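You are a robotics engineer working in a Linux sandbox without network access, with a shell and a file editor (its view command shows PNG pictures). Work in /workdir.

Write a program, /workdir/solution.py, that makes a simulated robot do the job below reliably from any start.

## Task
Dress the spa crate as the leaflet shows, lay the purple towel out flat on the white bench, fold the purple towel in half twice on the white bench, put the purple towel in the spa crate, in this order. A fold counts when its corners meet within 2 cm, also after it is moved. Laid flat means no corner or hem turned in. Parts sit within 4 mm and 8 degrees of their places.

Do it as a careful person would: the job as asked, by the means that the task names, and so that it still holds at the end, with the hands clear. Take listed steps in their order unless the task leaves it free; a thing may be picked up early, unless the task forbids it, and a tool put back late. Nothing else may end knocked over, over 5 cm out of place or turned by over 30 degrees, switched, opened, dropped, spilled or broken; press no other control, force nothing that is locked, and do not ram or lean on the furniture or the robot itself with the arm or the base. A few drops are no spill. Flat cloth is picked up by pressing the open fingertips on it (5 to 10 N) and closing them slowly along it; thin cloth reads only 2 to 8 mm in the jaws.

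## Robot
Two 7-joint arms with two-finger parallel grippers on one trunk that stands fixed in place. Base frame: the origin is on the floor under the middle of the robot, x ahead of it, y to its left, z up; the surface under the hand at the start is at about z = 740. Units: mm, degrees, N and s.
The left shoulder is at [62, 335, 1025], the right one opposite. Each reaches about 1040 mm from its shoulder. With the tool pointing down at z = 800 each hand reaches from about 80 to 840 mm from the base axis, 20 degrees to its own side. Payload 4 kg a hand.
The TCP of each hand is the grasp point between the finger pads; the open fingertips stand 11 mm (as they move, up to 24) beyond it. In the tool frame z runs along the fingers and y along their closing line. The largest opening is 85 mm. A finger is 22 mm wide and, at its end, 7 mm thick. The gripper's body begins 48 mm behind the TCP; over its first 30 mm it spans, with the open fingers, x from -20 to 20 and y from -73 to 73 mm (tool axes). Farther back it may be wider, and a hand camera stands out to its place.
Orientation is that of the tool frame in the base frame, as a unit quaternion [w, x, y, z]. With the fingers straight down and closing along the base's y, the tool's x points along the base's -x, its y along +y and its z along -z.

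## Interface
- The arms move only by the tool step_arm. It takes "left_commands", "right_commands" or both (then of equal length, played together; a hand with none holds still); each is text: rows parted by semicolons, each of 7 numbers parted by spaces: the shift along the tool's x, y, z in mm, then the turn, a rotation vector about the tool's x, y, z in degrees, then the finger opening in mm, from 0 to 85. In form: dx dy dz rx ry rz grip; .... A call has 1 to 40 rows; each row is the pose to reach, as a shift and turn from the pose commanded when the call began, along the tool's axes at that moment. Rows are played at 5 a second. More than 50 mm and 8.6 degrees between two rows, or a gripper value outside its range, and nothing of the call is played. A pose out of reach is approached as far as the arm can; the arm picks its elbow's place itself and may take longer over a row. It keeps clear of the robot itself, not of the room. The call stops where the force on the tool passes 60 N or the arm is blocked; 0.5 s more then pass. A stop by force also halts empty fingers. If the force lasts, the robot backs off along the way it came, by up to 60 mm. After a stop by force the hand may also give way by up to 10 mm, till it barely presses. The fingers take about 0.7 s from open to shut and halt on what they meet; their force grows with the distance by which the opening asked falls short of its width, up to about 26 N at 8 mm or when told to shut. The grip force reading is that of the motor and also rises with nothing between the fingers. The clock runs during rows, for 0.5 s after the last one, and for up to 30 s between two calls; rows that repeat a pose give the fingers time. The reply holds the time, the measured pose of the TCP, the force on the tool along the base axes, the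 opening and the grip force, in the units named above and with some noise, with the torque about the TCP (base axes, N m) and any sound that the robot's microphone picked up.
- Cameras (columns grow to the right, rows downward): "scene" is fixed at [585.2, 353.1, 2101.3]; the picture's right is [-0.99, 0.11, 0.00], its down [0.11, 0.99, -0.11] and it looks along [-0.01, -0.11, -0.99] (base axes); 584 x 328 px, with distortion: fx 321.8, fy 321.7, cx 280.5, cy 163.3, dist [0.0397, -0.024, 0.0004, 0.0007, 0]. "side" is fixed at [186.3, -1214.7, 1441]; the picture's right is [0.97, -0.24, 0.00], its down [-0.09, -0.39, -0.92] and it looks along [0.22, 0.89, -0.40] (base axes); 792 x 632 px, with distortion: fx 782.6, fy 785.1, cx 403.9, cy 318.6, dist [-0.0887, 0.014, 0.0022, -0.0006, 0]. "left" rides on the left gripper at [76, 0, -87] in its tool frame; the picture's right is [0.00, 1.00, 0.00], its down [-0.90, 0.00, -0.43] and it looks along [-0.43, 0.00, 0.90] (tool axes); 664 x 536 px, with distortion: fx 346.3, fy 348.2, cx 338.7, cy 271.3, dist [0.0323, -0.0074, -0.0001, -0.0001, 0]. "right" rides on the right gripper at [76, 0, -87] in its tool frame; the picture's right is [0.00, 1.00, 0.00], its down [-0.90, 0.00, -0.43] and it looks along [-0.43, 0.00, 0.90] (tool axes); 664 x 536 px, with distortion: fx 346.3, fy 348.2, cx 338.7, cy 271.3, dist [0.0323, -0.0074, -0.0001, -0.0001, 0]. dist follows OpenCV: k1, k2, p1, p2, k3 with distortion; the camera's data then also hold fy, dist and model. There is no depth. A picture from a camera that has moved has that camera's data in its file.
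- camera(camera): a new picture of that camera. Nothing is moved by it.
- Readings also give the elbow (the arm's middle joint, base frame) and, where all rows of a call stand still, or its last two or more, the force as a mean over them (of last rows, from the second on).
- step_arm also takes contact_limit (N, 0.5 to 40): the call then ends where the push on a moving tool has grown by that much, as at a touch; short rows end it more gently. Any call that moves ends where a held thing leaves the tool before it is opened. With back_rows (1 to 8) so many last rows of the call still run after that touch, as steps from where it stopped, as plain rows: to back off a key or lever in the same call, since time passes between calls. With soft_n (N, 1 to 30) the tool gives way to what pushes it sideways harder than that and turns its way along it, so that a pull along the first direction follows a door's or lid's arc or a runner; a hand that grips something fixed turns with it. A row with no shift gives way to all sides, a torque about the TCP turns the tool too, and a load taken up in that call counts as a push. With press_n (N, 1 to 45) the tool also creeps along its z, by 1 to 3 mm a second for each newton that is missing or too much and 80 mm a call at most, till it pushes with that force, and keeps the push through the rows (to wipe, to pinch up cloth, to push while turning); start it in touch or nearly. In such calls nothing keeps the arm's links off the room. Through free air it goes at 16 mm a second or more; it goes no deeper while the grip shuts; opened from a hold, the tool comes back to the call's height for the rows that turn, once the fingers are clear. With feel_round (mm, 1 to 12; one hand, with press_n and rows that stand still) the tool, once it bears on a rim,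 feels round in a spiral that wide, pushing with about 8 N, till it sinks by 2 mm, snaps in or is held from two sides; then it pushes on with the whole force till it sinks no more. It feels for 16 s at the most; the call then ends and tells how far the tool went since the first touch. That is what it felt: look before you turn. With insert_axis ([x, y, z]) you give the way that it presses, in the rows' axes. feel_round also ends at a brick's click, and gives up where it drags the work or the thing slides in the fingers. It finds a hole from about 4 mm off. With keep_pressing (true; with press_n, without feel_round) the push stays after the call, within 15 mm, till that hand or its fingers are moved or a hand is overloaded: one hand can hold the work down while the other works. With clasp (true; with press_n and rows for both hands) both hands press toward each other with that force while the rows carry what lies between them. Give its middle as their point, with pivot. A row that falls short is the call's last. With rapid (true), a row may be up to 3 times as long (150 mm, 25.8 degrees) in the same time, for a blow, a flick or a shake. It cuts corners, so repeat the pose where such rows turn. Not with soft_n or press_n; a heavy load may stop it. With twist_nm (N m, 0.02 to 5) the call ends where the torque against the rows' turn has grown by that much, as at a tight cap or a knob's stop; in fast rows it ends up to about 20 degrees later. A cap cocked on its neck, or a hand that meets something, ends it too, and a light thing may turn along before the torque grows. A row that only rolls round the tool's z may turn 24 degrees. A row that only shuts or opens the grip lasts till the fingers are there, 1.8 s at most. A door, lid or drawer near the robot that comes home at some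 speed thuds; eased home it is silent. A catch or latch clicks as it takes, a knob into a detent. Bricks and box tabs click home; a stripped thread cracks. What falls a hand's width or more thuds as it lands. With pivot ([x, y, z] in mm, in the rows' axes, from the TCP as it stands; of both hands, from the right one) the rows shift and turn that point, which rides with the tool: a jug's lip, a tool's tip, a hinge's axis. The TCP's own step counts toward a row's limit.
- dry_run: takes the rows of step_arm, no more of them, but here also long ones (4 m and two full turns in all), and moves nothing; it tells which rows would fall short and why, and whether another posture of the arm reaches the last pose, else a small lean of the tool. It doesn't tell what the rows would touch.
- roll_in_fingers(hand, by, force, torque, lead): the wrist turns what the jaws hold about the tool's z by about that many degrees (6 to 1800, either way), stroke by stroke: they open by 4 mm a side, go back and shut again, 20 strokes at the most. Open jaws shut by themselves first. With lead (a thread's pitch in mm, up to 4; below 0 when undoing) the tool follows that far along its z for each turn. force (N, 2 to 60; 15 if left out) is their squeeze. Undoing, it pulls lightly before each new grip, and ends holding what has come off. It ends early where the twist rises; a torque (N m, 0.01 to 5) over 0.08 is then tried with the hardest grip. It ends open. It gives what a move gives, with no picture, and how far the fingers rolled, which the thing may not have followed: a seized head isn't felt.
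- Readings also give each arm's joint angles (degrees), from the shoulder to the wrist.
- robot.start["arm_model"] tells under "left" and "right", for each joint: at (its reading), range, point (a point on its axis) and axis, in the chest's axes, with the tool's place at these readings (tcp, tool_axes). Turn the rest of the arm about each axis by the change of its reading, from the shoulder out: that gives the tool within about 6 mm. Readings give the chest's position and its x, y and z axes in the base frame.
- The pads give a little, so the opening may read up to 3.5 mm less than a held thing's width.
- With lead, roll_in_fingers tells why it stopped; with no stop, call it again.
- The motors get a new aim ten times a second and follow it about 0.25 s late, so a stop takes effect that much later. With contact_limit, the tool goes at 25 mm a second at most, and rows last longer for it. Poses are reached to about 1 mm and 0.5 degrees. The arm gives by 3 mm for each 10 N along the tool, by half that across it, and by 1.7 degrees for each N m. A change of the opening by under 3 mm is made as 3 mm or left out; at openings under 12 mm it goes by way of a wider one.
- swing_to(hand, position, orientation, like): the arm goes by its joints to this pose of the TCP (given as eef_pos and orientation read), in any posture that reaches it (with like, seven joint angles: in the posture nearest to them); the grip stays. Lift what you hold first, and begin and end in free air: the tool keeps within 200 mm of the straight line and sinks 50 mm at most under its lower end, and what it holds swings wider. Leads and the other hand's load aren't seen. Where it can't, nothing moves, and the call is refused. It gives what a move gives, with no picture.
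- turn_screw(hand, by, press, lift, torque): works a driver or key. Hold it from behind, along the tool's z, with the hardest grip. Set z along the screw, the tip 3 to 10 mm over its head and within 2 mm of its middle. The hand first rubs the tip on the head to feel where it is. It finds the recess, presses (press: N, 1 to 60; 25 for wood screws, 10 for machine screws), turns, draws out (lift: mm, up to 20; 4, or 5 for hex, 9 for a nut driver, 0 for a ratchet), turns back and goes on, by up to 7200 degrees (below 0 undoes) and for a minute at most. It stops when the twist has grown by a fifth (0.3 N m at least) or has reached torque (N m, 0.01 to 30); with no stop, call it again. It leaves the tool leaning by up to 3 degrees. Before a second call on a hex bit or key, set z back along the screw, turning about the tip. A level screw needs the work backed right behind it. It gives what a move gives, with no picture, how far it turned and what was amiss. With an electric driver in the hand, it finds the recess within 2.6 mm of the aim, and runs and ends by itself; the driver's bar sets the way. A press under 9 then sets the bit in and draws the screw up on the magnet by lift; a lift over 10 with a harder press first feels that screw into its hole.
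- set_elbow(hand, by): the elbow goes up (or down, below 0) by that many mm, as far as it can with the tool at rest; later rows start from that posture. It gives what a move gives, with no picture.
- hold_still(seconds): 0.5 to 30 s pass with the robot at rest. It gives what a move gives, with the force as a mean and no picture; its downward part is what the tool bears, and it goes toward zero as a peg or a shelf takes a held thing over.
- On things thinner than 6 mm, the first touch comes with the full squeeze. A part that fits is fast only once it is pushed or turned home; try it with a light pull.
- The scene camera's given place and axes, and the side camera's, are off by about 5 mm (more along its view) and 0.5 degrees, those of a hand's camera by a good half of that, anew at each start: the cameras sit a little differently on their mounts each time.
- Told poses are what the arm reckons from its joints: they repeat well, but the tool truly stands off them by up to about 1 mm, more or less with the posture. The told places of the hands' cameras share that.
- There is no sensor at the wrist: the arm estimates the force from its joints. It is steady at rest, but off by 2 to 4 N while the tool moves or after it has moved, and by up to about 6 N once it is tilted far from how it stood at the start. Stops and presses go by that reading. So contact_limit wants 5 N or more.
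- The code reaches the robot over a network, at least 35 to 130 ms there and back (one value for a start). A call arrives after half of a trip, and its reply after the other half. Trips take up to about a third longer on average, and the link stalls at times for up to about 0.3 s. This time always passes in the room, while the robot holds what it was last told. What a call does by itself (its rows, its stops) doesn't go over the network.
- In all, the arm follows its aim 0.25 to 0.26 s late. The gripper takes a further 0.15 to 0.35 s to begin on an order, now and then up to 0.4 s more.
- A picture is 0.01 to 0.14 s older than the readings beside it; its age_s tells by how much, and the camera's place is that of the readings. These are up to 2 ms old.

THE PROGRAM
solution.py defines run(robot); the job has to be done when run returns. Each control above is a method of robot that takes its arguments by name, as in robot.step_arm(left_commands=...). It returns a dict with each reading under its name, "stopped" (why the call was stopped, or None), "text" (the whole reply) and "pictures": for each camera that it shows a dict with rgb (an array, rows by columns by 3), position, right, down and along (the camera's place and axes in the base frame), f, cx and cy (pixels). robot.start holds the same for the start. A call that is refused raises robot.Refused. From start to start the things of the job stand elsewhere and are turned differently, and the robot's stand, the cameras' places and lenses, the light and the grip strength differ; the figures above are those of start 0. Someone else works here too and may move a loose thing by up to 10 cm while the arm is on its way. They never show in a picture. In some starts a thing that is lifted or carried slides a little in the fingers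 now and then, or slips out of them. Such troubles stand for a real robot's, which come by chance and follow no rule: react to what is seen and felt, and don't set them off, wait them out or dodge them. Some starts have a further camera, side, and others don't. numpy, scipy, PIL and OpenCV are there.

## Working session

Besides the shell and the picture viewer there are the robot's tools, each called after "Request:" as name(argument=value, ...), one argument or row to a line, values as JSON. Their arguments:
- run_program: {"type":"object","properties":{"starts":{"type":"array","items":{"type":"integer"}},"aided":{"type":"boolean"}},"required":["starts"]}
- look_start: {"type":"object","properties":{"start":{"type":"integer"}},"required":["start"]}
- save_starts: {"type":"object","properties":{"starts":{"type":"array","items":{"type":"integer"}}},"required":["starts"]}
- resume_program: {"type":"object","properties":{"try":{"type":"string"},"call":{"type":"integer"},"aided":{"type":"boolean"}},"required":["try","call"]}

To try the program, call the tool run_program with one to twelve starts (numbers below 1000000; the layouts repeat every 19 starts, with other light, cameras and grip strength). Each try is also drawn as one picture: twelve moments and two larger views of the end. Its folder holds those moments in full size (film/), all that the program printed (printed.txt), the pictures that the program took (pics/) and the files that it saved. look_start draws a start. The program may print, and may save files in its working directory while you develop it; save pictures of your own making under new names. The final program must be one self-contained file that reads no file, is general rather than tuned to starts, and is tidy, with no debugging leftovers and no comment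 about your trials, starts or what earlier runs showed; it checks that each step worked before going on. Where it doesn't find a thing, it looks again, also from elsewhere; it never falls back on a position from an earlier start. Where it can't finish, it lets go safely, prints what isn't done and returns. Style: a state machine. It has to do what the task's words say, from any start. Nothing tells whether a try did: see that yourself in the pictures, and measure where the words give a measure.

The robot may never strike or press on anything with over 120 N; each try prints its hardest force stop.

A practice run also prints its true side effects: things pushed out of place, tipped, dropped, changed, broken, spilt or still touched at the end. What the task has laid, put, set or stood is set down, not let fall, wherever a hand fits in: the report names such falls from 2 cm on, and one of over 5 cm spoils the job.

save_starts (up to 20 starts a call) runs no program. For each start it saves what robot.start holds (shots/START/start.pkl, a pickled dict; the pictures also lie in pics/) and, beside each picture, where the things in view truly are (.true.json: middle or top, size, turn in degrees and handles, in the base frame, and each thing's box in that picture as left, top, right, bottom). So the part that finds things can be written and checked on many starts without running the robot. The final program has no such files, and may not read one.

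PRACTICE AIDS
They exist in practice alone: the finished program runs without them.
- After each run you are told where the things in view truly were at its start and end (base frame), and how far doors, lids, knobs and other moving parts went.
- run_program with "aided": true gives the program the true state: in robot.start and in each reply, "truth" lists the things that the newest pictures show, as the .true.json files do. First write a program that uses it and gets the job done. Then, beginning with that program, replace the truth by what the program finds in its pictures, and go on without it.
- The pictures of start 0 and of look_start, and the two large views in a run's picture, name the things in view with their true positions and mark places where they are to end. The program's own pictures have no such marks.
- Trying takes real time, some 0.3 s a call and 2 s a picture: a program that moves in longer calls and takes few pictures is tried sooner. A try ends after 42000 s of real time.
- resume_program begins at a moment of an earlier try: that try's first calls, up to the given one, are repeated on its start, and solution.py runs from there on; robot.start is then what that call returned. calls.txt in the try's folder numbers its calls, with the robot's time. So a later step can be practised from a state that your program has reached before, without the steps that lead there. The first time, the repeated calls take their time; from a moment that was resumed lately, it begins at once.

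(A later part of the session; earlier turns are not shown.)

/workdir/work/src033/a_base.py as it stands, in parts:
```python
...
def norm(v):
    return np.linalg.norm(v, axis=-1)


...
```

Request:
run_program(
  starts=[310,311,312,313,314,315,316,317,318,319,320,321],
)

```text
start 310: the program ran to its end; ended at 1249 s after 626 calls; force stops 0; side effects: none; picture: runs/033_start310/film.png
truly, at the start (base frame, mm): spa crate middle [567.0, 71.0, 758.0], turned 86.0 degrees; citrus lotion bottle middle [577.0, -232.0, 803.0], turned 145.0 degrees; bath salts jar middle [707.0, -215.0, 782.0], turned -74.0 degrees; guest soap middle [717.0, -339.0, 774.0], turned 52.0 degrees; red votive candle middle [496.0, -279.0, 765.0], turned -77.0 degrees; yellow clip bow middle [828.0, -115.0, 753.0], turned 54.0 degrees; purple towel middle [601.0, 453.0, 761.0], its own corners [[499.0, 402.0, 745.0], [607.0, 373.0, 747.0], [726.0, 360.0, 747.0], [523.0, 429.0, 789.0]], 28% lying open; white bench top [588.0, 190.0, 740.0], turned -90.0 degrees; spa crate top [570.0, 102.0, 745.0], turned 86.0 degrees; tulle frill middle [339.0, -638.0, 971.0]; tulle frill middle [337.0, -670.0, 975.0]; fern gift bag back handle middle [317.0, -650.0, 1009.0], turned -90.0 degrees; lilac gift bag back handle middle [545.0, -727.0, 1002.0], turned -91.0 degrees; lilac gift bag front handle middle [510.0, -736.0, 997.0], turned -89.0 degrees; peony gift bag back handle middle [472.0, -755.0, 1022.0], turned -92.0 degrees; lilac gift bow middle [492.0, -754.0, 1000.0], turned -89.0 degrees
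truly, at the end (base frame, mm): spa crate middle [568.0, 73.0, 758.0], turned 86.0 degrees; citrus lotion bottle middle [470.0, -21.0, 803.0], turned -135.0 degrees; bath salts jar middle [532.0, -24.0, 782.0], turned 69.0 degrees; guest soap middle [593.0, -27.0, 782.0], turned 86.0 degrees; red votive candle middle [654.0, -31.0, 773.0], turned 120.0 degrees; yellow clip bow middle [702.0, 167.0, 799.0], turned 86.0 degrees; purple towel middle [542.0, 128.0, 758.0], its own corners [[453.0, 191.0, 754.0], [454.0, 201.0, 757.0], [466.0, 206.0, 748.0], [453.0, 191.0, 748.0]], 25% lying open; white bench top [588.0, 190.0, 740.0], turned -90.0 degrees; spa crate top [570.0, 103.0, 745.0], turned 86.0 degrees; tulle frill middle [339.0, -638.0, 971.0]; fern gift bag back handle middle [317.0, -650.0, 1009.0], turned -90.0 degrees; fern gift bag front handle middle [271.0, -655.0, 1003.0], turned -88.0 degrees; bottle cap middle [294.0, -616.0, 914.0], turned -83.0 degrees; tulle frill middle [337.0, -670.0, 975.0]; fern gift bow middle [253.0, -659.0, 986.0], turned -88.0 degrees; lilac gift bag back handle middle [545.0, -727.0, 1002.0], turned -91.0 degrees
Done: the crate is dressed and the folded towel lies in it.

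start 311: the program ran to its end; ended at 1833 s after 862 calls; force stops 1, the hardest at 60 N; side effects: none; picture: runs/033_start311/film.png
truly, at the start (base frame, mm): spa crate middle [532.0, 115.0, 758.0], turned 174.0 degrees; citrus lotion bottle middle [837.0, -261.0, 795.0], turned 25.0 degrees; bath salts jar middle [485.0, -171.0, 782.0], turned 45.0 degrees; guest soap middle [596.0, -172.0, 782.0], turned 60.0 degrees; red votive candle middle [521.0, -319.0, 760.0], turned 6.0 degrees; yellow clip bow middle [399.0, -246.0, 757.0], turned -130.0 degrees; purple towel middle [641.0, 438.0, 761.0], its own corners [[529.0, 401.0, 746.0], [618.0, 361.0, 745.0], [731.0, 317.0, 744.0], [563.0, 440.0, 800.0]], 27% lying open; white bench top [588.0, 190.0, 740.0], turned -90.0 degrees; spa crate top [501.0, 118.0, 745.0], turned 174.0 degrees; spa goods board middle [541.0, -202.0, 753.0], turned -84.0 degrees; spa crate leaflet middle [872.0, 327.0, 873.0], turned -95.0 degrees
truly, at the end (base frame, mm): spa crate middle [531.0, 115.0, 758.0], turned 174.0 degrees; citrus lotion bottle middle [620.0, 13.0, 803.0], turned 79.0 degrees; bath salts jar middle [627.0, 75.0, 782.0], turned -21.0 degrees; guest soap middle [633.0, 135.0, 782.0], turned -6.0 degrees; red votive candle middle [640.0, 198.0, 773.0], turned 76.0 degrees; yellow clip bow middle [446.0, 254.0, 799.0], turned 173.0 degrees; purple towel middle [474.0, 87.0, 759.0], its own corners [[398.0, 10.0, 782.0], [401.0, 6.0, 754.0], [400.0, 11.0, 753.0], [394.0, 14.0, 748.0]], 24% lying open; white bench top [588.0, 190.0, 740.0], turned -90.0 degrees; spa crate top [501.0, 119.0, 745.0], turned 174.0 degrees; tulle frill middle [339.0, -638.0, 971.0]; fern gift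 bag back handle middle [317.0, -650.0, 1009.0], turned -90.0 degrees; fern gift bag front handle middle [271.0, -655.0, 1003.0], turned -88.0 degrees; bottle cap middle [294.0, -616.0, 914.0], turned -83.0 degrees; tulle frill middle [337.0, -670.0, 975.0]; fern gift bow middle [253.0, -659.0, 986.0], turned -88.0 degrees; lilac gift bag back handle middle [545.0, -727.0, 1002.0], turned -91.0 degrees
Done: the crate is dressed and the folded towel lies in it.

start 312: the program ran to its end; ended at 808 s after 361 calls; force stops 0; side effects: none; picture: runs/033_start312/film.png
truly, at the start (base frame, mm): spa crate middle [499.0, 97.0, 758.0], turned -168.0 degrees; citrus lotion bottle middle [772.0, -220.0, 795.0], turned -117.0 degrees; bath salts jar middle [371.0, -160.0, 774.0], turned -128.0 degrees; guest soap middle [643.0, -95.0, 774.0], turned -12.0 degrees; red votive candle middle [587.0, -321.0, 760.0], turned -7.0 degrees; yellow clip bow middle [669.0, -173.0, 761.0], turned 85.0 degrees; purple towel middle [621.0, 445.0, 760.0], its own corners [[511.0, 452.0, 743.0], [581.0, 376.0, 747.0], [682.0, 303.0, 743.0], [550.0, 483.0, 803.0]], 26% lying open; white bench top [588.0, 190.0, 740.0], turned -90.0 degrees; spa crate top [469.0, 91.0, 745.0], turned -168.0 degrees; tulle frill middle [339.0, -638.0, 971.0]; tulle frill middle [337.0, -670.0, 975.0]; lilac gift bag back handle middle [545.0, -727.0, 1002.0], turned -91.0 degrees; lilac gift bag front handle middle [510.0, -736.0, 997.0], turned -89.0 degrees; fern gift bag back handle middle [317.0, -650.0, 1009.0], turned -90.0 degrees; peony gift bag back handle middle [472.0, -755.0, 1022.0], turned -92.0 degrees; lilac gift bow middle [492.0, -754.0, 1000.0], turned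 -89.0 degrees
truly, at the end (base frame, mm): spa crate middle [499.0, 97.0, 758.0], turned -168.0 degrees; citrus lotion bottle middle [614.0, 27.0, 803.0], turned -121.0 degrees; bath salts jar middle [601.0, 87.0, 782.0], turned -20.0 degrees; guest soap middle [589.0, 149.0, 782.0], turned 12.0 degrees; red votive candle middle [575.0, 208.0, 773.0], turned -145.0 degrees; yellow clip bow middle [374.0, 201.0, 799.0], turned -168.0 degrees; purple towel middle [447.0, 56.0, 759.0], its own corners [[402.0, -49.0, 755.0], [405.0, -46.0, 766.0], [404.0, -37.0, 748.0], [406.0, -38.0, 753.0]], 24% lying open; white bench top [588.0, 190.0, 740.0], turned -90.0 degrees; spa crate top [469.0, 90.0, 745.0], turned -168.0 degrees; tulle frill middle [339.0, -638.0, 971.0]; fern gift bag back handle middle [317.0, -650.0, 1009.0], turned -90.0 degrees; fern gift bag front handle middle [271.0, -655.0, 1003.0], turned -88.0 degrees; bottle cap middle [294.0, -616.0, 914.0], turned -83.0 degrees; tulle frill middle [337.0, -670.0, 975.0]; fern gift bow middle [253.0, -659.0, 986.0], turned -88.0 degrees; clear cap middle [300.0, -691.0, 934.0], turned -85.0 degrees
Done: the crate is dressed and the folded towel lies in it.

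start 313: the program ran to its end; ended at 1826 s after 843 calls; force stops 0; side effects: none; picture: runs/033_start313/film.png
truly, at the start (base frame, mm): spa crate middle [583.0, 104.0, 758.0], turned -162.0 degrees; citrus lotion bottle middle [582.0, -335.0, 795.0], turned 45.0 degrees; bath salts jar middle [307.0, -133.0, 774.0], turned 136.0 degrees; guest soap middle [487.0, -143.0, 782.0], turned 59.0 degrees; red votive candle middle [796.0, -135.0, 765.0], turned 148.0 degrees; yellow clip bow middle [658.0, -160.0, 761.0], turned -77.0 degrees; purple towel middle [612.0, 439.0, 762.0], its own corners [[518.0, 379.0, 745.0], [625.0, 362.0, 745.0], [746.0, 364.0, 743.0], [544.0, 397.0, 800.0]], 26% lying open; white bench top [588.0, 190.0, 740.0], turned -90.0 degrees; spa crate top [554.0, 95.0, 745.0], turned -162.0 degrees; spa goods board middle [588.0, -163.0, 753.0], turned -91.0 degrees
truly, at the end (base frame, mm): spa crate middle [583.0, 104.0, 758.0], turned -162.0 degrees; citrus lotion bottle middle [706.0, 47.0, 803.0], turned 50.0 degrees; bath salts jar middle [687.0, 105.0, 782.0], turned 90.0 degrees; guest soap middle [667.0, 164.0, 782.0], turned 18.0 degrees; red votive candle middle [647.0, 223.0, 773.0], turned 178.0 degrees; yellow clip bow middle [448.0, 194.0, 799.0], turned -163.0 degrees; purple towel middle [539.0, 57.0, 759.0], its own corners [[497.0, -39.0, 755.0], [496.0, -37.0, 748.0], [504.0, -50.0, 771.0], [518.0, -46.0, 754.0]], 25% lying open; white bench top [588.0, 190.0, 740.0], turned -90.0 degrees; spa crate top [554.0, 94.0, 745.0], turned -162.0 degrees; tulle frill middle [339.0, -638.0, 971.0]; fern gift bag back handle middle [317.0, -650.0, 1009.0], turned -90.0 degrees; fern gift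 bag front handle middle [271.0, -655.0, 1003.0], turned -88.0 degrees; bottle cap middle [294.0, -616.0, 914.0], turned -83.0 degrees; tulle frill middle [337.0, -670.0, 975.0]; fern gift bow middle [253.0, -659.0, 986.0], turned -88.0 degrees; lilac gift bag back handle middle [545.0, -727.0, 1002.0], turned -91.0 degrees
Done: the crate is dressed and the folded towel lies in it.

start 314: the program ran to its end; ended at 1525 s after 703 calls; force stops 0; side effects: none; picture: runs/033_start314/film.png
truly, at the start (base frame, mm): spa crate middle [634.0, 65.0, 758.0], turned 102.0 degrees; citrus lotion bottle middle [414.0, -167.0, 795.0], turned 102.0 degrees; bath salts jar middle [584.0, -155.0, 782.0], turned -16.0 degrees; guest soap middle [489.0, -275.0, 774.0], turned 145.0 degrees; red votive candle middle [805.0, -183.0, 765.0], turned 175.0 degrees; yellow clip bow middle [671.0, -267.0, 758.0], turned 91.0 degrees; purple towel middle [620.0, 432.0, 762.0], its own corners [[528.0, 359.0, 746.0], [640.0, 361.0, 745.0], [761.0, 371.0, 746.0], [538.0, 406.0, 779.0]], 28% lying open; white bench top [588.0, 190.0, 740.0], turned -90.0 degrees; spa crate top [627.0, 95.0, 745.0], turned 102.0 degrees; spa goods board middle [583.0, -180.0, 753.0], turned -90.0 degrees
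truly, at the end (base frame, mm): spa crate middle [633.0, 65.0, 758.0], turned 103.0 degrees; citrus lotion bottle middle [564.0, -51.0, 803.0], turned 62.0 degrees; bath salts jar middle [625.0, -38.0, 782.0], turned 124.0 degrees; guest soap middle [685.0, -24.0, 782.0], turned -78.0 degrees; red votive candle middle [745.0, -12.0, 773.0], turned -131.0 degrees; yellow clip bow middle [736.0, 191.0, 799.0], turned 103.0 degrees; purple towel middle [587.0, 99.0, 760.0], its own corners [[497.0, 149.0, 748.0], [492.0, 142.0, 748.0], [490.0, 142.0, 755.0], [489.0, 153.0, 763.0]], 25% lying open; white bench top [588.0, 190.0, 740.0], turned -90.0 degrees; spa crate top [626.0, 95.0, 745.0], turned 103.0 degrees; tulle frill middle [339.0, -638.0, 971.0]; fern gift bag back handle middle [317.0, -650.0, 1009.0], turned -90.0 degrees; fern gift bag front handle middle [271.0, -655.0, 1003.0], turned -88.0 degrees; bottle cap middle [294.0, -616.0, 914.0], turned -83.0 degrees; tulle frill middle [337.0, -670.0, 975.0]; fern gift bow middle [253.0, -659.0, 986.0], turned -88.0 degrees; lilac gift bag back handle middle [545.0, -727.0, 1002.0], turned -91.0 degrees
Done: the crate is dressed and the folded towel lies in it.

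start 315: the program ran to its end; ended at 2159 s after 980 calls; force stops 0; side effects: none; picture: runs/033_start315/film.png
truly, at the start (base frame, mm): spa crate middle [596.0, 105.0, 758.0], turned -180.0 degrees; citrus lotion bottle middle [809.0, -254.0, 795.0], turned -109.0 degrees; bath salts jar middle [656.0, -223.0, 782.0], turned -93.0 degrees; guest soap middle [506.0, -350.0, 774.0], turned 148.0 degrees; red votive candle middle [557.0, -244.0, 773.0], turned -154.0 degrees; yellow clip bow middle [588.0, -139.0, 761.0], turned -178.0 degrees; purple towel middle [640.0, 449.0, 762.0], its own corners [[521.0, 425.0, 746.0], [608.0, 371.0, 747.0], [756.0, 327.0, 747.0], [558.0, 468.0, 798.0]], 26% lying open; white bench top [588.0, 190.0, 740.0], turned -90.0 degrees; spa crate top [566.0, 105.0, 745.0], turned -180.0 degrees; spa goods board middle [578.0, -179.0, 753.0], turned -93.0 degrees; spa crate leaflet middle [876.0, 78.0, 873.0], turned -97.0 degrees
truly, at the end (base frame, mm): spa crate middle [596.0, 105.0, 758.0], turned -179.0 degrees; citrus lotion bottle middle [696.0, 12.0, 803.0], turned 21.0 degrees; bath salts jar middle [696.0, 76.0, 782.0], turned -145.0 degrees; guest soap middle [696.0, 137.0, 782.0], turned -179.0 degrees; red votive candle middle [693.0, 198.0, 773.0], turned -62.0 degrees; yellow clip bow middle [495.0, 232.0, 799.0], turned 180.0 degrees; purple towel middle [577.0, 521.0, 747.0], its own corners [[651.0, 718.0, 751.0], [679.0, 709.0, 748.0], [610.0, 303.0, 745.0], [612.0, 317.0, 757.0]], 54% lying open; white bench top [588.0, 190.0, 740.0], turned -90.0 degrees; spa crate top [565.0, 104.0, 745.0], turned -179.0 degrees; tulle frill middle [339.0, -638.0, 971.0]; fern gift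 bag back handle middle [317.0, -650.0, 1009.0], turned -90.0 degrees; fern gift bag front handle middle [271.0, -655.0, 1003.0], turned -88.0 degrees; bottle cap middle [294.0, -616.0, 914.0], turned -83.0 degrees; tulle frill middle [337.0, -670.0, 975.0]; fern gift bow middle [253.0, -659.0, 986.0], turned -88.0 degrees; lilac gift bag back handle middle [545.0, -727.0, 1002.0], turned -91.0 degrees
Stopped: the time is up. Not done: the second fold; putting the towel in the crate.

start 316: the program ran to its end; ended at 848 s after 390 calls; force stops 0; side effects: none; picture: runs/033_start316/film.png
truly, at the start (base frame, mm): spa crate middle [474.0, 116.0, 758.0], turned 59.0 degrees; citrus lotion bottle middle [769.0, -174.0, 795.0], turned 90.0 degrees; bath salts jar middle [677.0, -153.0, 763.0], turned 117.0 degrees; guest soap middle [593.0, -124.0, 782.0], turned 52.0 degrees; red votive candle middle [479.0, -295.0, 769.0], turned -53.0 degrees; yellow clip bow middle [382.0, -235.0, 758.0], turned 96.0 degrees; purple towel middle [629.0, 426.0, 762.0], its own corners [[527.0, 391.0, 743.0], [626.0, 349.0, 743.0], [750.0, 329.0, 748.0], [553.0, 424.0, 796.0]], 27% lying open; white bench top [588.0, 190.0, 740.0], turned -90.0 degrees; spa crate top [490.0, 142.0, 745.0], turned 59.0 degrees; spa goods board middle [504.0, -195.0, 753.0], turned -71.0 degrees; spa crate leaflet middle [860.0, 229.0, 873.0], turned -85.0 degrees
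truly, at the end (base frame, mm): spa crate middle [473.0, 117.0, 758.0], turned 59.0 degrees; citrus lotion bottle middle [342.0, 79.0, 803.0], turned 175.0 degrees; bath salts jar middle [395.0, 47.0, 782.0], turned -35.0 degrees; guest soap middle [449.0, 16.0, 782.0], turned 59.0 degrees; red votive candle middle [502.0, -15.0, 773.0], turned -15.0 degrees; yellow clip bow middle [634.0, 137.0, 799.0], turned 58.0 degrees; purple towel middle [489.0, 185.0, 759.0], its own corners [[438.0, 285.0, 753.0], [436.0, 284.0, 774.0], [455.0, 275.0, 748.0], [432.0, 281.0, 750.0]], 25% lying open; white bench top [588.0, 190.0, 740.0], turned -90.0 degrees; spa crate top [488.0, 143.0, 745.0], turned 59.0 degrees; tulle frill middle [339.0, -638.0, 971.0]; fern gift bag back handle middle [317.0, -650.0, 1009.0], turned -90.0 degrees; fern gift bag front handle middle [271.0, -655.0, 1003.0], turned -88.0 degrees; tulle frill middle [337.0, -670.0, 975.0]; fern gift bow middle [253.0, -659.0, 986.0], turned -88.0 degrees; lilac gift bag back handle middle [545.0, -727.0, 1002.0], turned -91.0 degrees; peony gift bag back handle middle [472.0, -755.0, 1022.0], turned -92.0 degrees
Done: the crate is dressed and the folded towel lies in it.

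start 317: the program ran to its end; ended at 740 s after 345 calls; force stops 0; side effects: none; picture: runs/033_start317/film.png
truly, at the start (base frame, mm): spa crate middle [438.0, 106.0, 758.0], turned 150.0 degrees; citrus lotion bottle middle [676.0, -143.0, 803.0], turned -93.0 degrees; bath salts jar middle [780.0, -297.0, 774.0], turned -167.0 degrees; guest soap middle [429.0, -221.0, 774.0], turned -79.0 degrees; red votive candle middle [583.0, -347.0, 765.0], turned -174.0 degrees; yellow clip bow middle [789.0, -156.0, 753.0], turned -46.0 degrees; purple towel middle [623.0, 454.0, 762.0], its own corners [[538.0, 374.0, 746.0], [651.0, 383.0, 744.0], [772.0, 407.0, 747.0], [551.0, 434.0, 776.0]], 28% lying open; white bench top [588.0, 190.0, 740.0], turned -90.0 degrees; spa crate top [412.0, 122.0, 745.0], turned 150.0 degrees; tulle frill middle [339.0, -638.0, 971.0]; peony gift bag back handle middle [472.0, -755.0, 1022.0], turned -92.0 degrees; fern gift bag back handle middle [317.0, -650.0, 1009.0], turned -90.0 degrees; lilac gift bag back handle middle [545.0, -727.0, 1002.0], turned -91.0 degrees; lilac gift bag front handle middle [510.0, -736.0, 997.0], turned -89.0 degrees; tulle frill middle [337.0, -670.0, 975.0]; lilac gift bow middle [492.0, -754.0, 1000.0], turned -89.0 degrees
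truly, at the end (base frame, mm): spa crate middle [438.0, 105.0, 758.0], turned 149.0 degrees; citrus lotion bottle middle [475.0, -25.0, 803.0], turned 46.0 degrees; bath salts jar middle [507.0, 28.0, 782.0], turned -25.0 degrees; guest soap middle [538.0, 81.0, 782.0], turned 149.0 degrees; red votive candle middle [571.0, 134.0, 773.0], turned -59.0 degrees; yellow clip bow middle [417.0, 267.0, 799.0], turned 148.0 degrees; purple towel middle [381.0, 89.0, 760.0], its own corners [[270.0, 62.0, 784.0], [285.0, 54.0, 750.0], [282.0, 59.0, 756.0], [276.0, 65.0, 748.0]], 24% lying open; white bench top [588.0, 190.0, 740.0], turned -90.0 degrees; spa crate top [412.0, 121.0, 745.0], turned 149.0 degrees; tulle frill middle [339.0, -638.0, 971.0]; fern gift bag back handle middle [317.0, -650.0, 1009.0], turned -90.0 degrees; fern gift bag front handle middle [271.0, -655.0, 1003.0], turned -88.0 degrees; bottle cap middle [294.0, -616.0, 914.0], turned -83.0 degrees; tulle frill middle [337.0, -670.0, 975.0]; fern gift bow middle [253.0, -659.0, 986.0], turned -88.0 degrees; clear cap middle [300.0, -691.0, 934.0], turned -85.0 degrees
Done: the crate is dressed and the folded towel lies in it.

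start 318: the program ran to its end; ended at 1384 s after 602 calls; force stops 0; side effects: none; picture: runs/033_start318/film.png
truly, at the start (base frame, mm): spa crate middle [576.0, 108.0, 758.0], turned -113.0 degrees; citrus lotion bottle middle [344.0, -47.0, 795.0], turned 90.0 degrees; bath salts jar middle [626.0, -197.0, 782.0], turned -70.0 degrees; guest soap middle [528.0, -132.0, 782.0], turned 77.0 degrees; red votive candle middle [829.0, -180.0, 765.0], turned -45.0 degrees; yellow clip bow middle [418.0, -224.0, 753.0], turned 14.0 degrees; purple towel middle [558.0, 421.0, 761.0], its own corners [[448.0, 383.0, 745.0], [545.0, 341.0, 745.0], [692.0, 325.0, 743.0], [469.0, 436.0, 799.0]], 27% lying open; white bench top [588.0, 190.0, 740.0], turned -90.0 degrees; spa crate top [564.0, 80.0, 745.0], turned -113.0 degrees; spa goods board middle [583.0, -180.0, 753.0], turned -90.0 degrees
truly, at the end (base frame, mm): spa crate middle [577.0, 108.0, 758.0], turned -113.0 degrees; citrus lotion bottle middle [701.0, 163.0, 803.0], turned 19.0 degrees; bath salts jar middle [645.0, 186.0, 782.0], turned 59.0 degrees; guest soap middle [587.0, 211.0, 782.0], turned 67.0 degrees; red votive candle middle [531.0, 235.0, 773.0], turned -30.0 degrees; yellow clip bow middle [420.0, 66.0, 799.0], turned -113.0 degrees; purple towel middle [592.0, 43.0, 759.0], its own corners [[646.0, -43.0, 748.0], [637.0, -49.0, 753.0], [641.0, -53.0, 752.0], [645.0, -55.0, 782.0]], 24% lying open; white bench top [588.0, 190.0, 740.0], turned -90.0 degrees; spa crate top [565.0, 80.0, 745.0], turned -113.0 degrees; tulle frill middle [339.0, -638.0, 971.0]; fern gift bag front handle middle [271.0, -655.0, 1003.0], turned -88.0 degrees; bottle cap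 middle [294.0, -616.0, 914.0], turned -83.0 degrees; fern gift bow middle [253.0, -659.0, 986.0], turned -88.0 degrees; shower gel bottle middle [294.0, -616.0, 837.0], turned -83.0 degrees; fern gift bag middle [285.0, -649.0, 861.0]; body cream tube middle [520.0, -706.0, 864.0], turned -81.0 degrees
Stopped: freeing the bow failed 6 times. Not done: placing the bow.

start 319: the program ran to its end; ended at 1849 s after 763 calls; force stops 0; side effects: none; picture: runs/033_start319/film.png
truly, at the start (base frame, mm): spa crate middle [540.0, 124.0, 758.0], turned 170.0 degrees; citrus lotion bottle middle [709.0, -228.0, 803.0], turned 46.0 degrees; bath salts jar middle [508.0, -293.0, 774.0], turned -170.0 degrees; guest soap middle [589.0, -115.0, 782.0], turned -39.0 degrees; red votive candle middle [671.0, -59.0, 760.0], turned -178.0 degrees; yellow clip bow middle [497.0, -109.0, 761.0], turned 1.0 degrees; purple towel middle [601.0, 403.0, 761.0], its own corners [[495.0, 362.0, 745.0], [597.0, 324.0, 745.0], [706.0, 294.0, 748.0], [519.0, 389.0, 801.0]], 28% lying open; white bench top [588.0, 190.0, 740.0], turned -90.0 degrees; spa crate top [510.0, 130.0, 745.0], turned 170.0 degrees; tulle frill middle [339.0, -638.0, 971.0]; lilac gift bag back handle middle [545.0, -727.0, 1002.0], turned -91.0 degrees; lilac gift bag front handle middle [510.0, -736.0, 997.0], turned -89.0 degrees; fern gift bag back handle middle [317.0, -650.0, 1009.0], turned -90.0 degrees; peony gift bag back handle middle [472.0, -755.0, 1022.0], turned -92.0 degrees; tulle frill middle [337.0, -670.0, 975.0]; lilac gift bow middle [492.0, -754.0, 1000.0], turned -89.0 degrees
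truly, at the end (base frame, mm): spa crate middle [540.0, 124.0, 758.0], turned 170.0 degrees; citrus lotion bottle middle [620.0, 15.0, 803.0], turned 53.0 degrees; bath salts jar middle [632.0, 76.0, 782.0], turned 137.0 degrees; guest soap middle [644.0, 137.0, 782.0], turned -10.0 degrees; red votive candle middle [654.0, 199.0, 773.0], turned -3.0 degrees; yellow clip bow middle [465.0, 269.0, 799.0], turned 168.0 degrees; purple towel middle [495.0, 92.0, 760.0], its own corners [[415.0, 23.0, 758.0], [401.0, 28.0, 773.0], [418.0, 24.0, 748.0], [419.0, 22.0, 753.0]], 25% lying open; white bench top [588.0, 190.0, 740.0], turned -90.0 degrees; spa crate top [510.0, 130.0, 745.0], turned 170.0 degrees; tulle frill middle [339.0, -638.0, 971.0]; fern gift bag back handle middle [317.0, -650.0, 1009.0], turned -90.0 degrees; fern gift bag front handle middle [271.0, -655.0, 1003.0], turned -88.0 degrees; tulle frill middle [337.0, -670.0, 975.0]; fern gift bow middle [253.0, -659.0, 986.0], turned -88.0 degrees; lilac gift bag back handle middle [545.0, -727.0, 1002.0], turned -91.0 degrees; peony gift bag back handle middle [472.0, -755.0, 1022.0], turned -92.0 degrees
Done: the crate is dressed and the folded towel lies in it.

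start 320: the program ran to its end; ended at 717 s after 342 calls; force stops 0; side effects: none; picture: runs/033_start320/film.png
truly, at the start (base frame, mm): spa crate middle [514.0, 129.0, 758.0], turned 161.0 degrees; citrus lotion bottle middle [585.0, -118.0, 803.0], turned -71.0 degrees; bath salts jar middle [752.0, -187.0, 774.0], turned 8.0 degrees; guest soap middle [834.0, -187.0, 774.0], turned -156.0 degrees; red votive candle middle [554.0, -280.0, 765.0], turned -4.0 degrees; yellow clip bow middle [409.0, -201.0, 760.0], turned -81.0 degrees; purple towel middle [552.0, 429.0, 760.0], its own corners [[442.0, 392.0, 745.0], [537.0, 350.0, 744.0], [675.0, 315.0, 749.0], [462.0, 440.0, 803.0]], 30% lying open; white bench top [588.0, 190.0, 740.0], turned -90.0 degrees; spa crate top [485.0, 139.0, 745.0], turned 161.0 degrees; tulle frill middle [339.0, -638.0, 971.0]; tulle frill middle [337.0, -670.0, 975.0]; lilac gift bag back handle middle [545.0, -727.0, 1002.0], turned -91.0 degrees; lilac gift bag front handle middle [510.0, -736.0, 997.0], turned -89.0 degrees; fern gift bag back handle middle [317.0, -650.0, 1009.0], turned -90.0 degrees; peony gift bag back handle middle [472.0, -755.0, 1022.0], turned -92.0 degrees; lilac gift bow middle [492.0, -754.0, 1000.0], turned -89.0 degrees
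truly, at the end (base frame, mm): spa crate middle [515.0, 131.0, 758.0], turned 161.0 degrees; citrus lotion bottle middle [579.0, 10.0, 803.0], turned 67.0 degrees; bath salts jar middle [598.0, 71.0, 782.0], turned 9.0 degrees; guest soap middle [619.0, 129.0, 782.0], turned 161.0 degrees; red votive candle middle [640.0, 188.0, 773.0], turned -57.0 degrees; yellow clip bow middle [462.0, 285.0, 799.0], turned 161.0 degrees; purple towel middle [461.0, 118.0, 759.0], its own corners [[362.0, 55.0, 752.0], [359.0, 58.0, 759.0], [368.0, 62.0, 748.0], [378.0, 50.0, 750.0]], 25% lying open; white bench top [588.0, 190.0, 740.0], turned -90.0 degrees; spa crate top [486.0, 141.0, 745.0], turned 161.0 degrees; tulle frill middle [339.0, -638.0, 971.0]; fern gift bag back handle middle [317.0, -650.0, 1009.0], turned -90.0 degrees; fern gift bag front handle middle [271.0, -655.0, 1003.0], turned -88.0 degrees; bottle cap middle [294.0, -616.0, 914.0], turned -83.0 degrees; tulle frill middle [337.0, -670.0, 975.0]; fern gift bow middle [253.0, -659.0, 986.0], turned -88.0 degrees; lilac gift bag back handle middle [545.0, -727.0, 1002.0], turned -91.0 degrees
Done: the crate is dressed and the folded towel lies in it.

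start 321: the program ran to its end; ended at 746 s after 341 calls; force stops 0; side effects: none; picture: runs/033_start321/film.png
truly, at the start (base frame, mm): spa crate middle [592.0, 72.0, 758.0], turned 89.0 degrees; citrus lotion bottle middle [807.0, -184.0, 795.0], turned 47.0 degrees; bath salts jar middle [726.0, -138.0, 774.0], turned -45.0 degrees; guest soap middle [579.0, -128.0, 782.0], turned 123.0 degrees; red votive candle middle [705.0, -337.0, 765.0], turned 149.0 degrees; yellow clip bow middle [377.0, -81.0, 758.0], turned 6.0 degrees; purple towel middle [591.0, 449.0, 761.0], its own corners [[491.0, 391.0, 745.0], [599.0, 368.0, 745.0], [707.0, 364.0, 747.0], [517.0, 434.0, 781.0]], 28% lying open; white bench top [588.0, 190.0, 740.0], turned -90.0 degrees; spa crate top [593.0, 102.0, 745.0], turned 89.0 degrees; tulle frill middle [339.0, -638.0, 971.0]; peony gift bag back handle middle [472.0, -755.0, 1022.0], turned -92.0 degrees; fern gift bag back handle middle [317.0, -650.0, 1009.0], turned -90.0 degrees; tulle frill middle [337.0, -670.0, 975.0]; lilac gift bag back handle middle [545.0, -727.0, 1002.0], turned -91.0 degrees; lilac gift bag front handle middle [510.0, -736.0, 997.0], turned -89.0 degrees; lilac gift bow middle [492.0, -754.0, 1000.0], turned -89.0 degrees
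truly, at the end (base frame, mm): spa crate middle [594.0, 70.0, 758.0], turned 88.0 degrees; citrus lotion bottle middle [497.0, -26.0, 803.0], turned 42.0 degrees; bath salts jar middle [561.0, -29.0, 782.0], turned -174.0 degrees; guest soap middle [622.0, -30.0, 782.0], turned 88.0 degrees; red votive candle middle [684.0, -32.0, 773.0], turned -110.0 degrees; yellow clip bow middle [724.0, 167.0, 799.0], turned 87.0 degrees; purple towel middle [561.0, 121.0, 759.0], its own corners [[474.0, 194.0, 780.0], [474.0, 175.0, 760.0], [474.0, 188.0, 753.0], [478.0, 191.0, 748.0]], 24% lying open; white bench top [588.0, 190.0, 740.0], turned -90.0 degrees; spa crate top [594.0, 101.0, 745.0], turned 88.0 degrees; tulle frill middle [339.0, -638.0, 971.0]; fern gift bag back handle middle [317.0, -650.0, 1009.0], turned -90.0 degrees; fern gift bag front handle middle [271.0, -655.0, 1003.0], turned -88.0 degrees; bottle cap middle [294.0, -616.0, 914.0], turned -83.0 degrees; tulle frill middle [337.0, -670.0, 975.0]; fern gift bow middle [253.0, -659.0, 986.0], turned -88.0 degrees; lilac gift bag back handle middle [545.0, -727.0, 1002.0], turned -91.0 degrees
Done: the crate is dressed and the folded towel lies in it.
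```

```bash
cd /workdir && cat > tools/gaps.py <<'E'
import numpy as np, itertools
C={310:([[453,191,754],[454,201,757],[466,206,748],[453,191,748]],(568,73,86)),
311:([[398,10,782],[401,6,754],[400,11,753],[394,14,748]],(531,115,174)),
312:([[402,-49,755],[405,-46,766],[404,-37,748],[406,-38,753]],(499,97,-168)),
313:([[497,-39,755],[496,-37,748],[504,-50,771],[518,-46,754]],(583,104,-162)),
314:([[497,149,748],[492,142,748],[490,142,755],[489,153,763]],(633,65,103)),
316:([[438,285,753],[436,284,774],[455,275,748],[432,281,750]],(473,117,59)),
317:([[270,62,784],[285,54,750],[282,59,756],[276,65,748]],(438,105,149)),
318:([[646,-43,748],[637,-49,753],[641,-53,752],[645,-55,782]],(577,108,-113)),
319:([[415,23,758],[401,28,773],[418,24,748],[419,22,753]],(540,124,170)),
320:([[362,55,752],[359,58,759],[368,62,748],[378,50,750]],(515,131,161)),
321:([[474,194,780],[474,175,760],[474,188,753],[478,191,748]],(594,70,88))}
for k,(c,(x,y,a)) in C.items():
    c=np.array(c,float); a=np.radians(a); R=np.array([[np.cos(a),np.sin(a)],[-np.sin(a),np.cos(a)]])
    g=max(np.linalg.norm((p-q)[:2]) for p,q in itertools.combinations(c,2))
    g3=max(np.linalg.norm((p-q)) for p,q in itertools.combinations(c,2))
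    o=np.argsort(c[:,2])
    print(k,round(g,1),round(g3,1),[tuple(np.round(np.r_[R@(c[i,:2]-(x,y)),c[i,2]-745]).astype(int).tolist()) for i in o])
E
python tools/gaps.py; for s in 311 318 315; do echo == $s; cat runs/033_start$s/printed.txt; ls runs/033_start$s; done; grep -n -i "stop" runs/033_start311/calls.txt | head
```

```text
310 19.8 20.7 [(110, 123, 3), (126, 111, 3), (110, 123, 9), (120, 123, 12)]
311 10.6 34.5 [(126, 115, 3), (119, 117, 8), (118, 122, 9), (121, 118, 37)]
312 12.2 20.1 [(121, 111, 3), (119, 113, 8), (125, 123, 10), (122, 120, 21)]
313 23.8 27.6 [(126, 107, 3), (108, 123, 9), (126, 109, 10), (123, 122, 26)]
314 11.4 18.8 [(112, 114, 3), (107, 120, 3), (107, 122, 10), (118, 121, 18)]
316 23.8 33.4 [(126, 97, 3), (119, 120, 5), (126, 117, 8), (124, 118, 29)]
317 17.0 38.0 [(118, 118, 3), (105, 123, 5), (110, 120, 11), (122, 123, 39)]
318 12.0 36.1 [(112, 123, 3), (123, 122, 7), (121, 117, 8), (123, 126, 37)]
319 19.0 30.5 [(103, 120, 3), (101, 121, 8), (106, 121, 13), (120, 119, 28)]
320 20.6 22.5 [(117, 113, 3), (103, 121, 5), (120, 122, 7), (124, 120, 14)]
321 19.0 32.4 [(117, 120, 3), (114, 124, 8), (101, 124, 15), (120, 124, 35)]
== 311
Done: the crate is dressed and the folded towel lies in it.
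calls.txt
film
film.png
pics
printed.txt
solution.py
== 318
Stopped: freeing the bow failed 6 times. Not done: placing the bow.
calls.txt
film
film.png
pics
printed.txt
solution.py
== 315
Stopped: the time is up. Not done: the second fold; putting the towel in the crate.
calls.txt
film
film.png
pics
printed.txt
solution.py
```

```bash
cd /workdir && cat src/g_dress.py
```

```text
# ---------------------------------------------------------------- the job: looking round

class GiveUp(Exception):
    """A step has failed too often."""


class Lookout:
    """Keeps the scene up to date with the hands' cameras."""

    def __init__(self, robot):
        self.rig, self.scene, self.tries, self.part = Rig(robot), Scene(), Counter(), None

    def count(self, what, limit):
        self.tries[what] += 1
        if self.tries[what] > limit:
            raise GiveUp("%s failed %d times" % (what, limit))

    def park(self, *hands):
        goals = {hand: PARKS[hand] for hand in hands if not self.rig.is_at(hand, PARKS[hand])}
        if goals:
            self.rig.travel(goals, 1000, self.scene.solids())

    def go(self, hand, goal, height=CLEAR_Z + 35, **options):
        """Takes one hand to a pose, with the other out of its way."""
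        self.park(*set(HANDS) - {hand})
        return self.rig.travel({hand: goal}, height, self.scene.solids(), **options)

    def view(self, hand, target, distance, slant, unlike=(), rolled=False, grip=85):
        goal = plan_view(self.rig.arms[hand], self.scene, target, distance, slant, self.rig.pose(hand),
                         [] if rolled else [view.pose.p for view in unlike], [view.tool for view in unlike] * rolled)
        self.go(hand, goal, grip=grip)
        return self.rig.look(hand)

    def barred(self, view):
        """The pixels where no part is to be sought: off the bench, on the leaflet's drawings, on the crate's label."""
        barred = view.hidden | ~view.cover(box_corners((198, -400, BENCH_Z), (978, 780, BENCH_Z + 70)))
        barred |= view.cover(self.scene.leaflet.apply(on_leaflet([(-215, 15), (215, 15), (215, 300), (-215, 300)])))
        return barred

    def covers(self, view, held=()):
        """The pixels where the crate may be hidden."""
        solids = [solid for part in PARTS if self.scene.place_of(part) for solid in part_solids(part, self.scene.place_of(part))]
        towel = ndimage.binary_dilation(ndimage.binary_opening(view.mask("purple"), iterations=2), iterations=6)
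        return np.any([view.hidden, towel] + [view.cover(solid.corners(), 2) for solid in [*solids, *held]], axis=0)

    def find_crate(self, views):
        crate, score = locate(views, CRATE_MARKS, np.arange(0.0, 360, 4))
        if score > 1.4:
            self.scene.crate = crate
        return score > 1.4

    def follow_crate(self, view, held=()):
        """Fits the crate to a view, where it stood or else wherever it now shows; tells whether it fits."""
        known = self.scene.crate
        for anew in (False, True):
            if not anew or self.find_crate([view, self.rig.look("scene")]):
                crate, _, agreed, shown = fit_crate([view], self.scene.crate, covers=[self.covers(view, held)])
                if agreed > max(45, 0.7 * shown):
                    self.scene.crate = crate
                    return True
        self.scene.crate = known
        return False

    def crate_has_moved(self, view, held=()):
        crate, _, agreed, shown = fit_crate([view], self.scene.crate, covers=[self.covers(view, held)])
        return shown > 70 and (agreed < 0.4 * shown or agreed > 0.75 * shown and norm(crate.p - self.scene.crate.p) > 7)

    def watch_crate(self, hand, held=lambda: (), grip=85):
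        """Looks at the whole crate until its edges fit; gives that view."""
        views = []
        for _ in range(5):
            views.append(self.view(hand, self.scene.crate.p, 370, 10, views[-2:], rolled=True, grip=grip))
            if self.follow_crate(views[-1], held()):
                return views[-1]
        raise GiveUp("the crate's edges don't show")

    def calibrate(self, hand):
        """Finds how the hand's camera sits on its mount, from three views of the crate with the wrist rolled."""
        views = []
        for _ in range(8):
            views = views[-2:] + [self.view(hand, self.scene.crate.p, 400, 16, views[-2:], rolled=True)]
            self.find_crate(views[-1:])
            crate, mount, agreed, shown = fit_crate(views, self.scene.crate, calibrate=True)
            if len(views) == 3 and agreed > max(200, 0.75 * shown):
                self.scene.crate, self.rig.mount[hand] = crate, mount
                for view in views:
                    view.pose = view.told @ mount
                return views
        raise GiveUp("the crate's edges don't show")

    def find_parts(self, views):
        """Notes the loose parts that the views show; gives the doubt about each that two of them show."""
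        barred, doubts = [self.barred(view) for view in views], {}
        for part in (part for part in PARTS if part not in self.scene.seated):
            patches = [patch for patch in map(Patch.find, views, [part] * len(views), barred) if patch]
            patches.sort(key=lambda patch: -patch.area * (1.2 - patch.cut.mean()))
            patches = [patch for patch in patches if norm(patch.place - patches[0].place) < 90][:3]
            if len(patches) > 1 or patches and part not in self.scene.loose:
                pose, doubt = pose_part(part, patches, self.scene.surfaces)
                if len(patches) > 1:
                    doubts[part] = doubt
                if doubt < (5 if part is self.part else 1) or part not in self.scene.loose:
                    self.scene.loose[part] = pose
        return doubts

    def find_fixtures(self, views):
        """Notes the leaflet, the board and the towel's heap, to keep clear of them."""
        scene, grid = self.scene, Grid((200, -400), (980, 780), 5.0)
        scene.leaflet = locate(views, LEAFLET_MARKS, np.arange(-135.0, -44, 3))[0]
        scene.board = locate(views, BOARD_MARKS, np.arange(-180.0, 0, 3))[0]
        heap = np.sum([grid.draw(view, view.mask("purple"), BENCH_Z + 20) for view in views], 0) > 0.6
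        if heap.any():
            middle, size, angle = cv2.minAreaRect(grid.xy[largest(heap)].astype(np.float32))
            scene.towel = Solid(Pose(at(middle, BENCH_Z), turn(UP, angle)), (size[0] / 2, size[1] / 2, 25))


# ---------------------------------------------------------------- the job: dressing the crate

class Dresser(Lookout):
    """The states that dress the crate. Each state gives the next."""

    loaded = False

    def survey(self):
        rig = self.rig
        rig.play({hand: rig.track(hand, [rig.pose(hand).at_height(max(rig.pose(hand).p[2], 1100))], 85) for hand in HANDS})
        self.park(*HANDS)
        for hand in HANDS:
            rig.swing(hand, PARKS[hand])
        views = [rig.look(camera) for camera in ("scene", *HANDS)]
        self.find_fixtures(views)
        while not self.find_crate(views):
            self.count("finding the crate", 3)
            views.append(self.view("right", at((550, 100), BENCH_Z), 550, 20, views[3:]))
        views += self.calibrate("left")
        near = self.calibrate("right")
        for _ in range(2):
            near.append(self.view("right", at((560, -150), BENCH_Z), 520, 36, near[3:]))
        self.find_fixtures(views[:1] + views[-3:] + near)
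        self.find_parts(near)
        return self.choose_part

    def choose_part(self):
        self.part = next((part for part in PARTS if part not in self.scene.seated), None)
        return self.inspect if self.part else self.turn_to_towel

    def search(self):
        """Looks the bench over, piece by piece, for a part that is not where it was."""
        self.count("finding the " + self.part.name, 6)
        last = self.scene.loose.pop(self.part, self.rig.pose("right")).p
        places = lattice((400, 720), (-200, 120, 440), BENCH_Z)
        for place in [at(np.clip(last[:2], (350, -280), (800, 600)), BENCH_Z), *places[np.argsort(norm(places - last))]]:
            hand, views = "left" if place[1] > 250 else "right", []
            for _ in range(2):
                views.append(self.view(hand, place, 480, 34, views))
            self.find_parts(views)
            if self.part in self.scene.loose:
                return self.inspect
        raise GiveUp("the %s is nowhere to be seen" % self.part.name)

    def inspect(self):
        """Looks at the part from two sides, or more."""
        if self.part not in self.scene.loose:
            return self.search
        views = []
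        for _ in range(4):
            place = self.scene.loose[self.part].p
            views.append(self.view("left" if place[1] > 250 else "right", place, 310, 38, views[-3:]))
            doubt = self.find_parts(views[-3:]).get(self.part, np.inf) if len(views) > 1 else np.inf
            if doubt < 1:
                return self.plan
        return self.nudge if doubt < 5 and self.lies() else self.search

    def lies(self):
        return abs(self.scene.loose[self.part].R[2, 2]) < 0.7

    def nudge(self):
        """Presses the shut fingertips on a part that lies badly, and draws it into the open."""
        self.count("freeing the " + self.part.name, 6)
        rig, pose, shift = self.rig, self.scene.loose[self.part], 45 * way_out(self.scene, self.part)
        top, solids, options = at(pose.p, pose.apply(self.part.hull)[:, 2].max()), self.scene.solids(self.part), []
        for hand, side in product(HANDS, np.arange(0.0, 360, 30)):
            tool, merit = carry_pose(rig.arms[hand], solids, top, side)
            options.append((merit + comfort(rig.arms[hand], tool.moved(shift), 0, solids), hand, tool))
        _, hand, tool = max(options, key=lambda option: option[0])
        if self.go(hand, tool.moved(40 * UP), grip=0):
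            if rig.move(hand, tool.moved(-12 * UP), step=4, contact_limit=6):
                here = rig.pose(hand)
                rig.play({hand: [(here, 0)] * 8 + rig.track(hand, [here.moved(shift)], step=5)}, press_n=9)
                self.scene.loose[self.part] = pose.moved(shift)
            rig.move(hand, rig.pose(hand).at_height(CLEAR_Z + 35), step=20)
        return self.inspect

    def plan(self):
        """Chooses a grasp that leads to the seat, or else to a better place; failing both, makes room first."""
        scene, part = self.scene, self.part
        self.count("placing the " + part.name, 14)
        given = (self.rig.arms, scene, part, scene.loose[part])
        wanted = part is next(other for other in PARTS if other not in scene.seated)
        if part is BOW:
            wanted &= min(solid.distance(scene.loose[part].p) for solid in scene.things(part)) > 40
        self.transfer = plan_seating(*given) if wanted else None
        if not self.transfer or self.transfer.merit < 150:
            staging = plan_staging(*given)
            if not self.transfer or staging and staging.merit > self.transfer.merit + 15 * self.tries["placing the " + part.name]:
                self.transfer = staging
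        if self.transfer:
            return self.take
        if self.lies():
            return self.nudge
        others = [other for other in scene.loose if other is not part and norm(scene.loose[other].p - scene.loose[part].p) < 130]
        self.part = min(others, key=lambda other: norm(scene.loose[other].p - scene.loose[part].p)
                        + 50 * self.tries["placing the " + other.name], default=part)
        return self.inspect

    def take(self):
        rig, part, transfer, hand = self.rig, self.part, self.transfer, self.transfer.hand
        pose = self.scene.loose[part]
        if not self.go(hand, (pose @ transfer.grasp).at_height(CLEAR_Z + 35), grip=85):
            return self.inspect
        seen = follow_part(part, rig.look(hand), pose, (3, 3, 0.7, 1, 1, 2))
        if not seen or norm(seen.p - pose.p) > 6:
            return self.inspect
        self.taken_from = pose @ transfer.grasp
        over = min(max(solid.corners()[:, 2].max() for solid in part_solids(part, pose)) + 32, CLEAR_Z + 35)
        for aside in (0, 2.5, -2.5):
            tool = self.taken_from.moved(aside * self.taken_from.R[:, 1])
            rig.move(hand, tool.at_height(over), grip=transfer.take_opening, step=30, rest=1)
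            if not rig.move(hand, tool, step=5, contact_limit=8) or rig.pose(hand).p[2] < tool.p[2] + 5:
                break
            rig.move(hand, rig.pose(hand).at_height(over), step=25)
        else:
            return self.inspect
        self.in_hand = rig.pose(hand).inv() @ pose
        self.in_hand = self.in_hand.moved(-self.in_hand.p * [0, 1, 0])
        rig.set_grip(hand, 56 if part is BOW else transfer.width - 12, rows=4)
        if part is BOW:
            rig.set_grip(hand, 0)
        self.carry_z = CLEAR_Z + norm(self.in_hand.apply(box_corners(-part.half, part.half))).max()
        self.dropped, self.loaded = False, True
        if self.holds():
            rig.move(hand, rig.pose(hand).moved(20 * UP), rig.pose(hand).at_height(self.carry_z), step=20)
        if not self.holds():
            return self.recover
        del self.scene.loose[part]
        return self.bring_to_seat if transfer.to_seat else self.set_down

    def holds(self):
        width = self.transfer.width
        least = 30 if self.part is BOW else width - 6
        self.dropped |= "left the tool" in self.rig.reading["text"] or not least < self.rig.opening(self.transfer.hand) < width + 5
        return not self.dropped

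    def let_go(self, opening):
        rig, hand = self.rig, self.transfer.hand
        rig.set_grip(hand, opening, rows=3)
        self.loaded = False
        rig.move(hand, rig.pose(hand), rig.pose(hand).moved(25 * UP), step=10)
        rig.move(hand, rig.pose(hand).at_height(max(rig.pose(hand).p[2], CLEAR_Z + 40)), step=30)

    def recover(self):
        """The part is not in the fingers: it is sought under the hand first."""
        tool = self.rig.pose(self.transfer.hand)
        self.let_go(min(85, self.rig.opening(self.transfer.hand) + 16))
        self.scene.loose[self.part] = Pose(at(tool.p, BENCH_Z + 25))
        return self.search

    def lower(self, tool):
        """Sets the part down at a tool pose and lets go."""
        rig, hand = self.rig, self.transfer.hand
        self.go(hand, tool.at_height(self.carry_z), self.carry_z, step=35)
        if self.holds():
            rig.move(hand, tool.moved(30 * UP), step=25, rest=1)
        if self.holds():
            rig.move(hand, tool, step=4, contact_limit=6)
        if not self.holds():
            return self.recover
        self.scene.loose[self.part] = rig.pose(hand) @ self.in_hand
        self.let_go(self.transfer.leave_opening)
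        return self.choose_part

    def set_down(self):
        return self.lower(self.transfer.goal @ self.in_hand.inv())

    def put_back(self):
        hand = self.transfer.hand
        self.rig.move(hand, self.rig.pose(hand).at_height(self.carry_z), step=20)
        return self.lower(self.taken_from)

    def seat_tool(self):
        return self.scene.crate @ self.transfer.goal @ self.in_hand.inv()

    def held_solids(self):
        return part_solids(self.part, self.rig.pose(self.transfer.hand) @ self.in_hand)

    def see_bow_in_hand(self, view):
        """The soft bow creeps along the fingers as they squeeze it: notes where it now sits."""
        self.in_hand = self.in_hand.moved(-2 * UP)
        pose, squeeze = view.tool @ self.in_hand, min(1.0, (view.opening + 0.5) / 79)
        patch = Patch.near(view, BOW, pose)
        if patch:
            seen, cost = fit_patches(BOW, [patch], pose, (0.05, 0.5, 2, 0.05, 0.05, 0.5), view.tool.R, squeeze)
            if cost < 60:
                self.in_hand = Pose((view.tool.inv() @ seen).p * [1, 0, 1], self.in_hand.R)

    def bring_to_seat(self):
        """Looks at the crate with the part in hand, and goes over the seat."""
        rig, hand = self.rig, self.transfer.hand
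        for _ in range(2):
            self.watch_crate(hand, self.held_solids, None)
            there = self.holds() and self.go(hand, self.seat_tool().at_height(self.carry_z), self.carry_z, step=35)
            if not self.holds():
                return self.recover
            if there and not self.crate_has_moved(rig.look(hand), self.held_solids()):
                break
        return self.seat if there else self.put_back

    def seat(self):
        """Lowers the part into its pocket, or the bow's clip onto the wall, trying to either side if it is held up."""
        rig, hand, bow = self.rig, self.transfer.hand, self.part is BOW
        mouth = 13 if bow else INSERT_TOP - POCKET_FLOOR
        if bow:
            offsets = np.outer((0, 1, -1, 2, -2, 3, -3), 1.5 * self.scene.crate.R[:, 1])
        else:
            ways = heading(bearing(rig.pose(hand).R[:, 1]) + np.array([0, 90, 270, 0, 180, 90, 270]))
            offsets = np.array([0, 2.3, 2.3, 2.5, 2.5, 4.6, 4.6])[:, None] * ways
        rig.move(hand, self.seat_tool().at_height(self.carry_z), step=10)
        if rig.move(hand, self.seat_tool().moved((mouth + 10) * UP), step=5, contact_limit=10):
            return self.put_back if self.holds() else self.recover
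        if bow:
            self.see_bow_in_hand(rig.look(hand))
        for offset in offsets:
            tool = self.seat_tool().moved(offset)
            rig.move(hand, tool.moved((mouth + 6) * UP), step=5, rest=1)
            rig.move(hand, tool.moved(-4 * UP), step=2.5, contact_limit=14 if bow else 7)
            if not self.holds():
                return self.recover
            short = rig.pose(hand).p[2] - tool.p[2]
            if bow and short < 6.5 and "snap" not in rig.reading["text"]:
                rig.shift(hand, -12 * UP, step=2.5, contact_limit=35)
            if short < (4 if bow else 9) or bow and "snap" in rig.reading["text"]:
                self.scene.seated[self.part] = self.transfer.goal
                self.let_go(self.transfer.leave_opening)
                return self.check_part
            rig.move(hand, rig.pose(hand).at_height(tool.p[2] + mouth + 6), step=5)
        return self.put_back

    def sits(self, part, views):
        """Whether the views show the part in its place."""
        pose = self.scene.place_of(part)
        patches = [patch for patch in (Patch.near(view, part, pose) for view in views) if patch]
        if part is BOW and patches:
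            seen, cost = fit_patches(part, patches, pose, (3, 2, 3, 4, 4, 3))
            miss = pose.inv() @ seen
            return cost < 60 and norm(miss.p / (6, 8, 9)) < 1 and norm(rotvec(miss.R)) < 14
        if patches:
            return all(patch.lies_on(part, pose) for patch in patches)
        seen, share = fit_outline(part, views, pose, (1.5, 1.5, 0.5, 0.5, 0.5, 0.1))
        return part is not BOW and share > 0.55 and norm(seen.p - pose.p) < 4

    def confirm(self, part, hand, views):
        """Adds views until they show the part in its place; if three more don't, it counts as loose again."""
        for more in range(4):
            if more:
                views.append(self.view(hand, self.scene.place_of(part).p, 280, 35, views[-2:]))
            if len(views) > 1 and self.sits(part, views[-2:]):
                return True
        self.scene.loose[part] = self.scene.crate @ self.scene.seated.pop(part)
        return False

    def check_part(self):
        self.confirm(self.part, self.transfer.hand, [self.watch_crate(self.transfer.hand)])
        return self.choose_part
```

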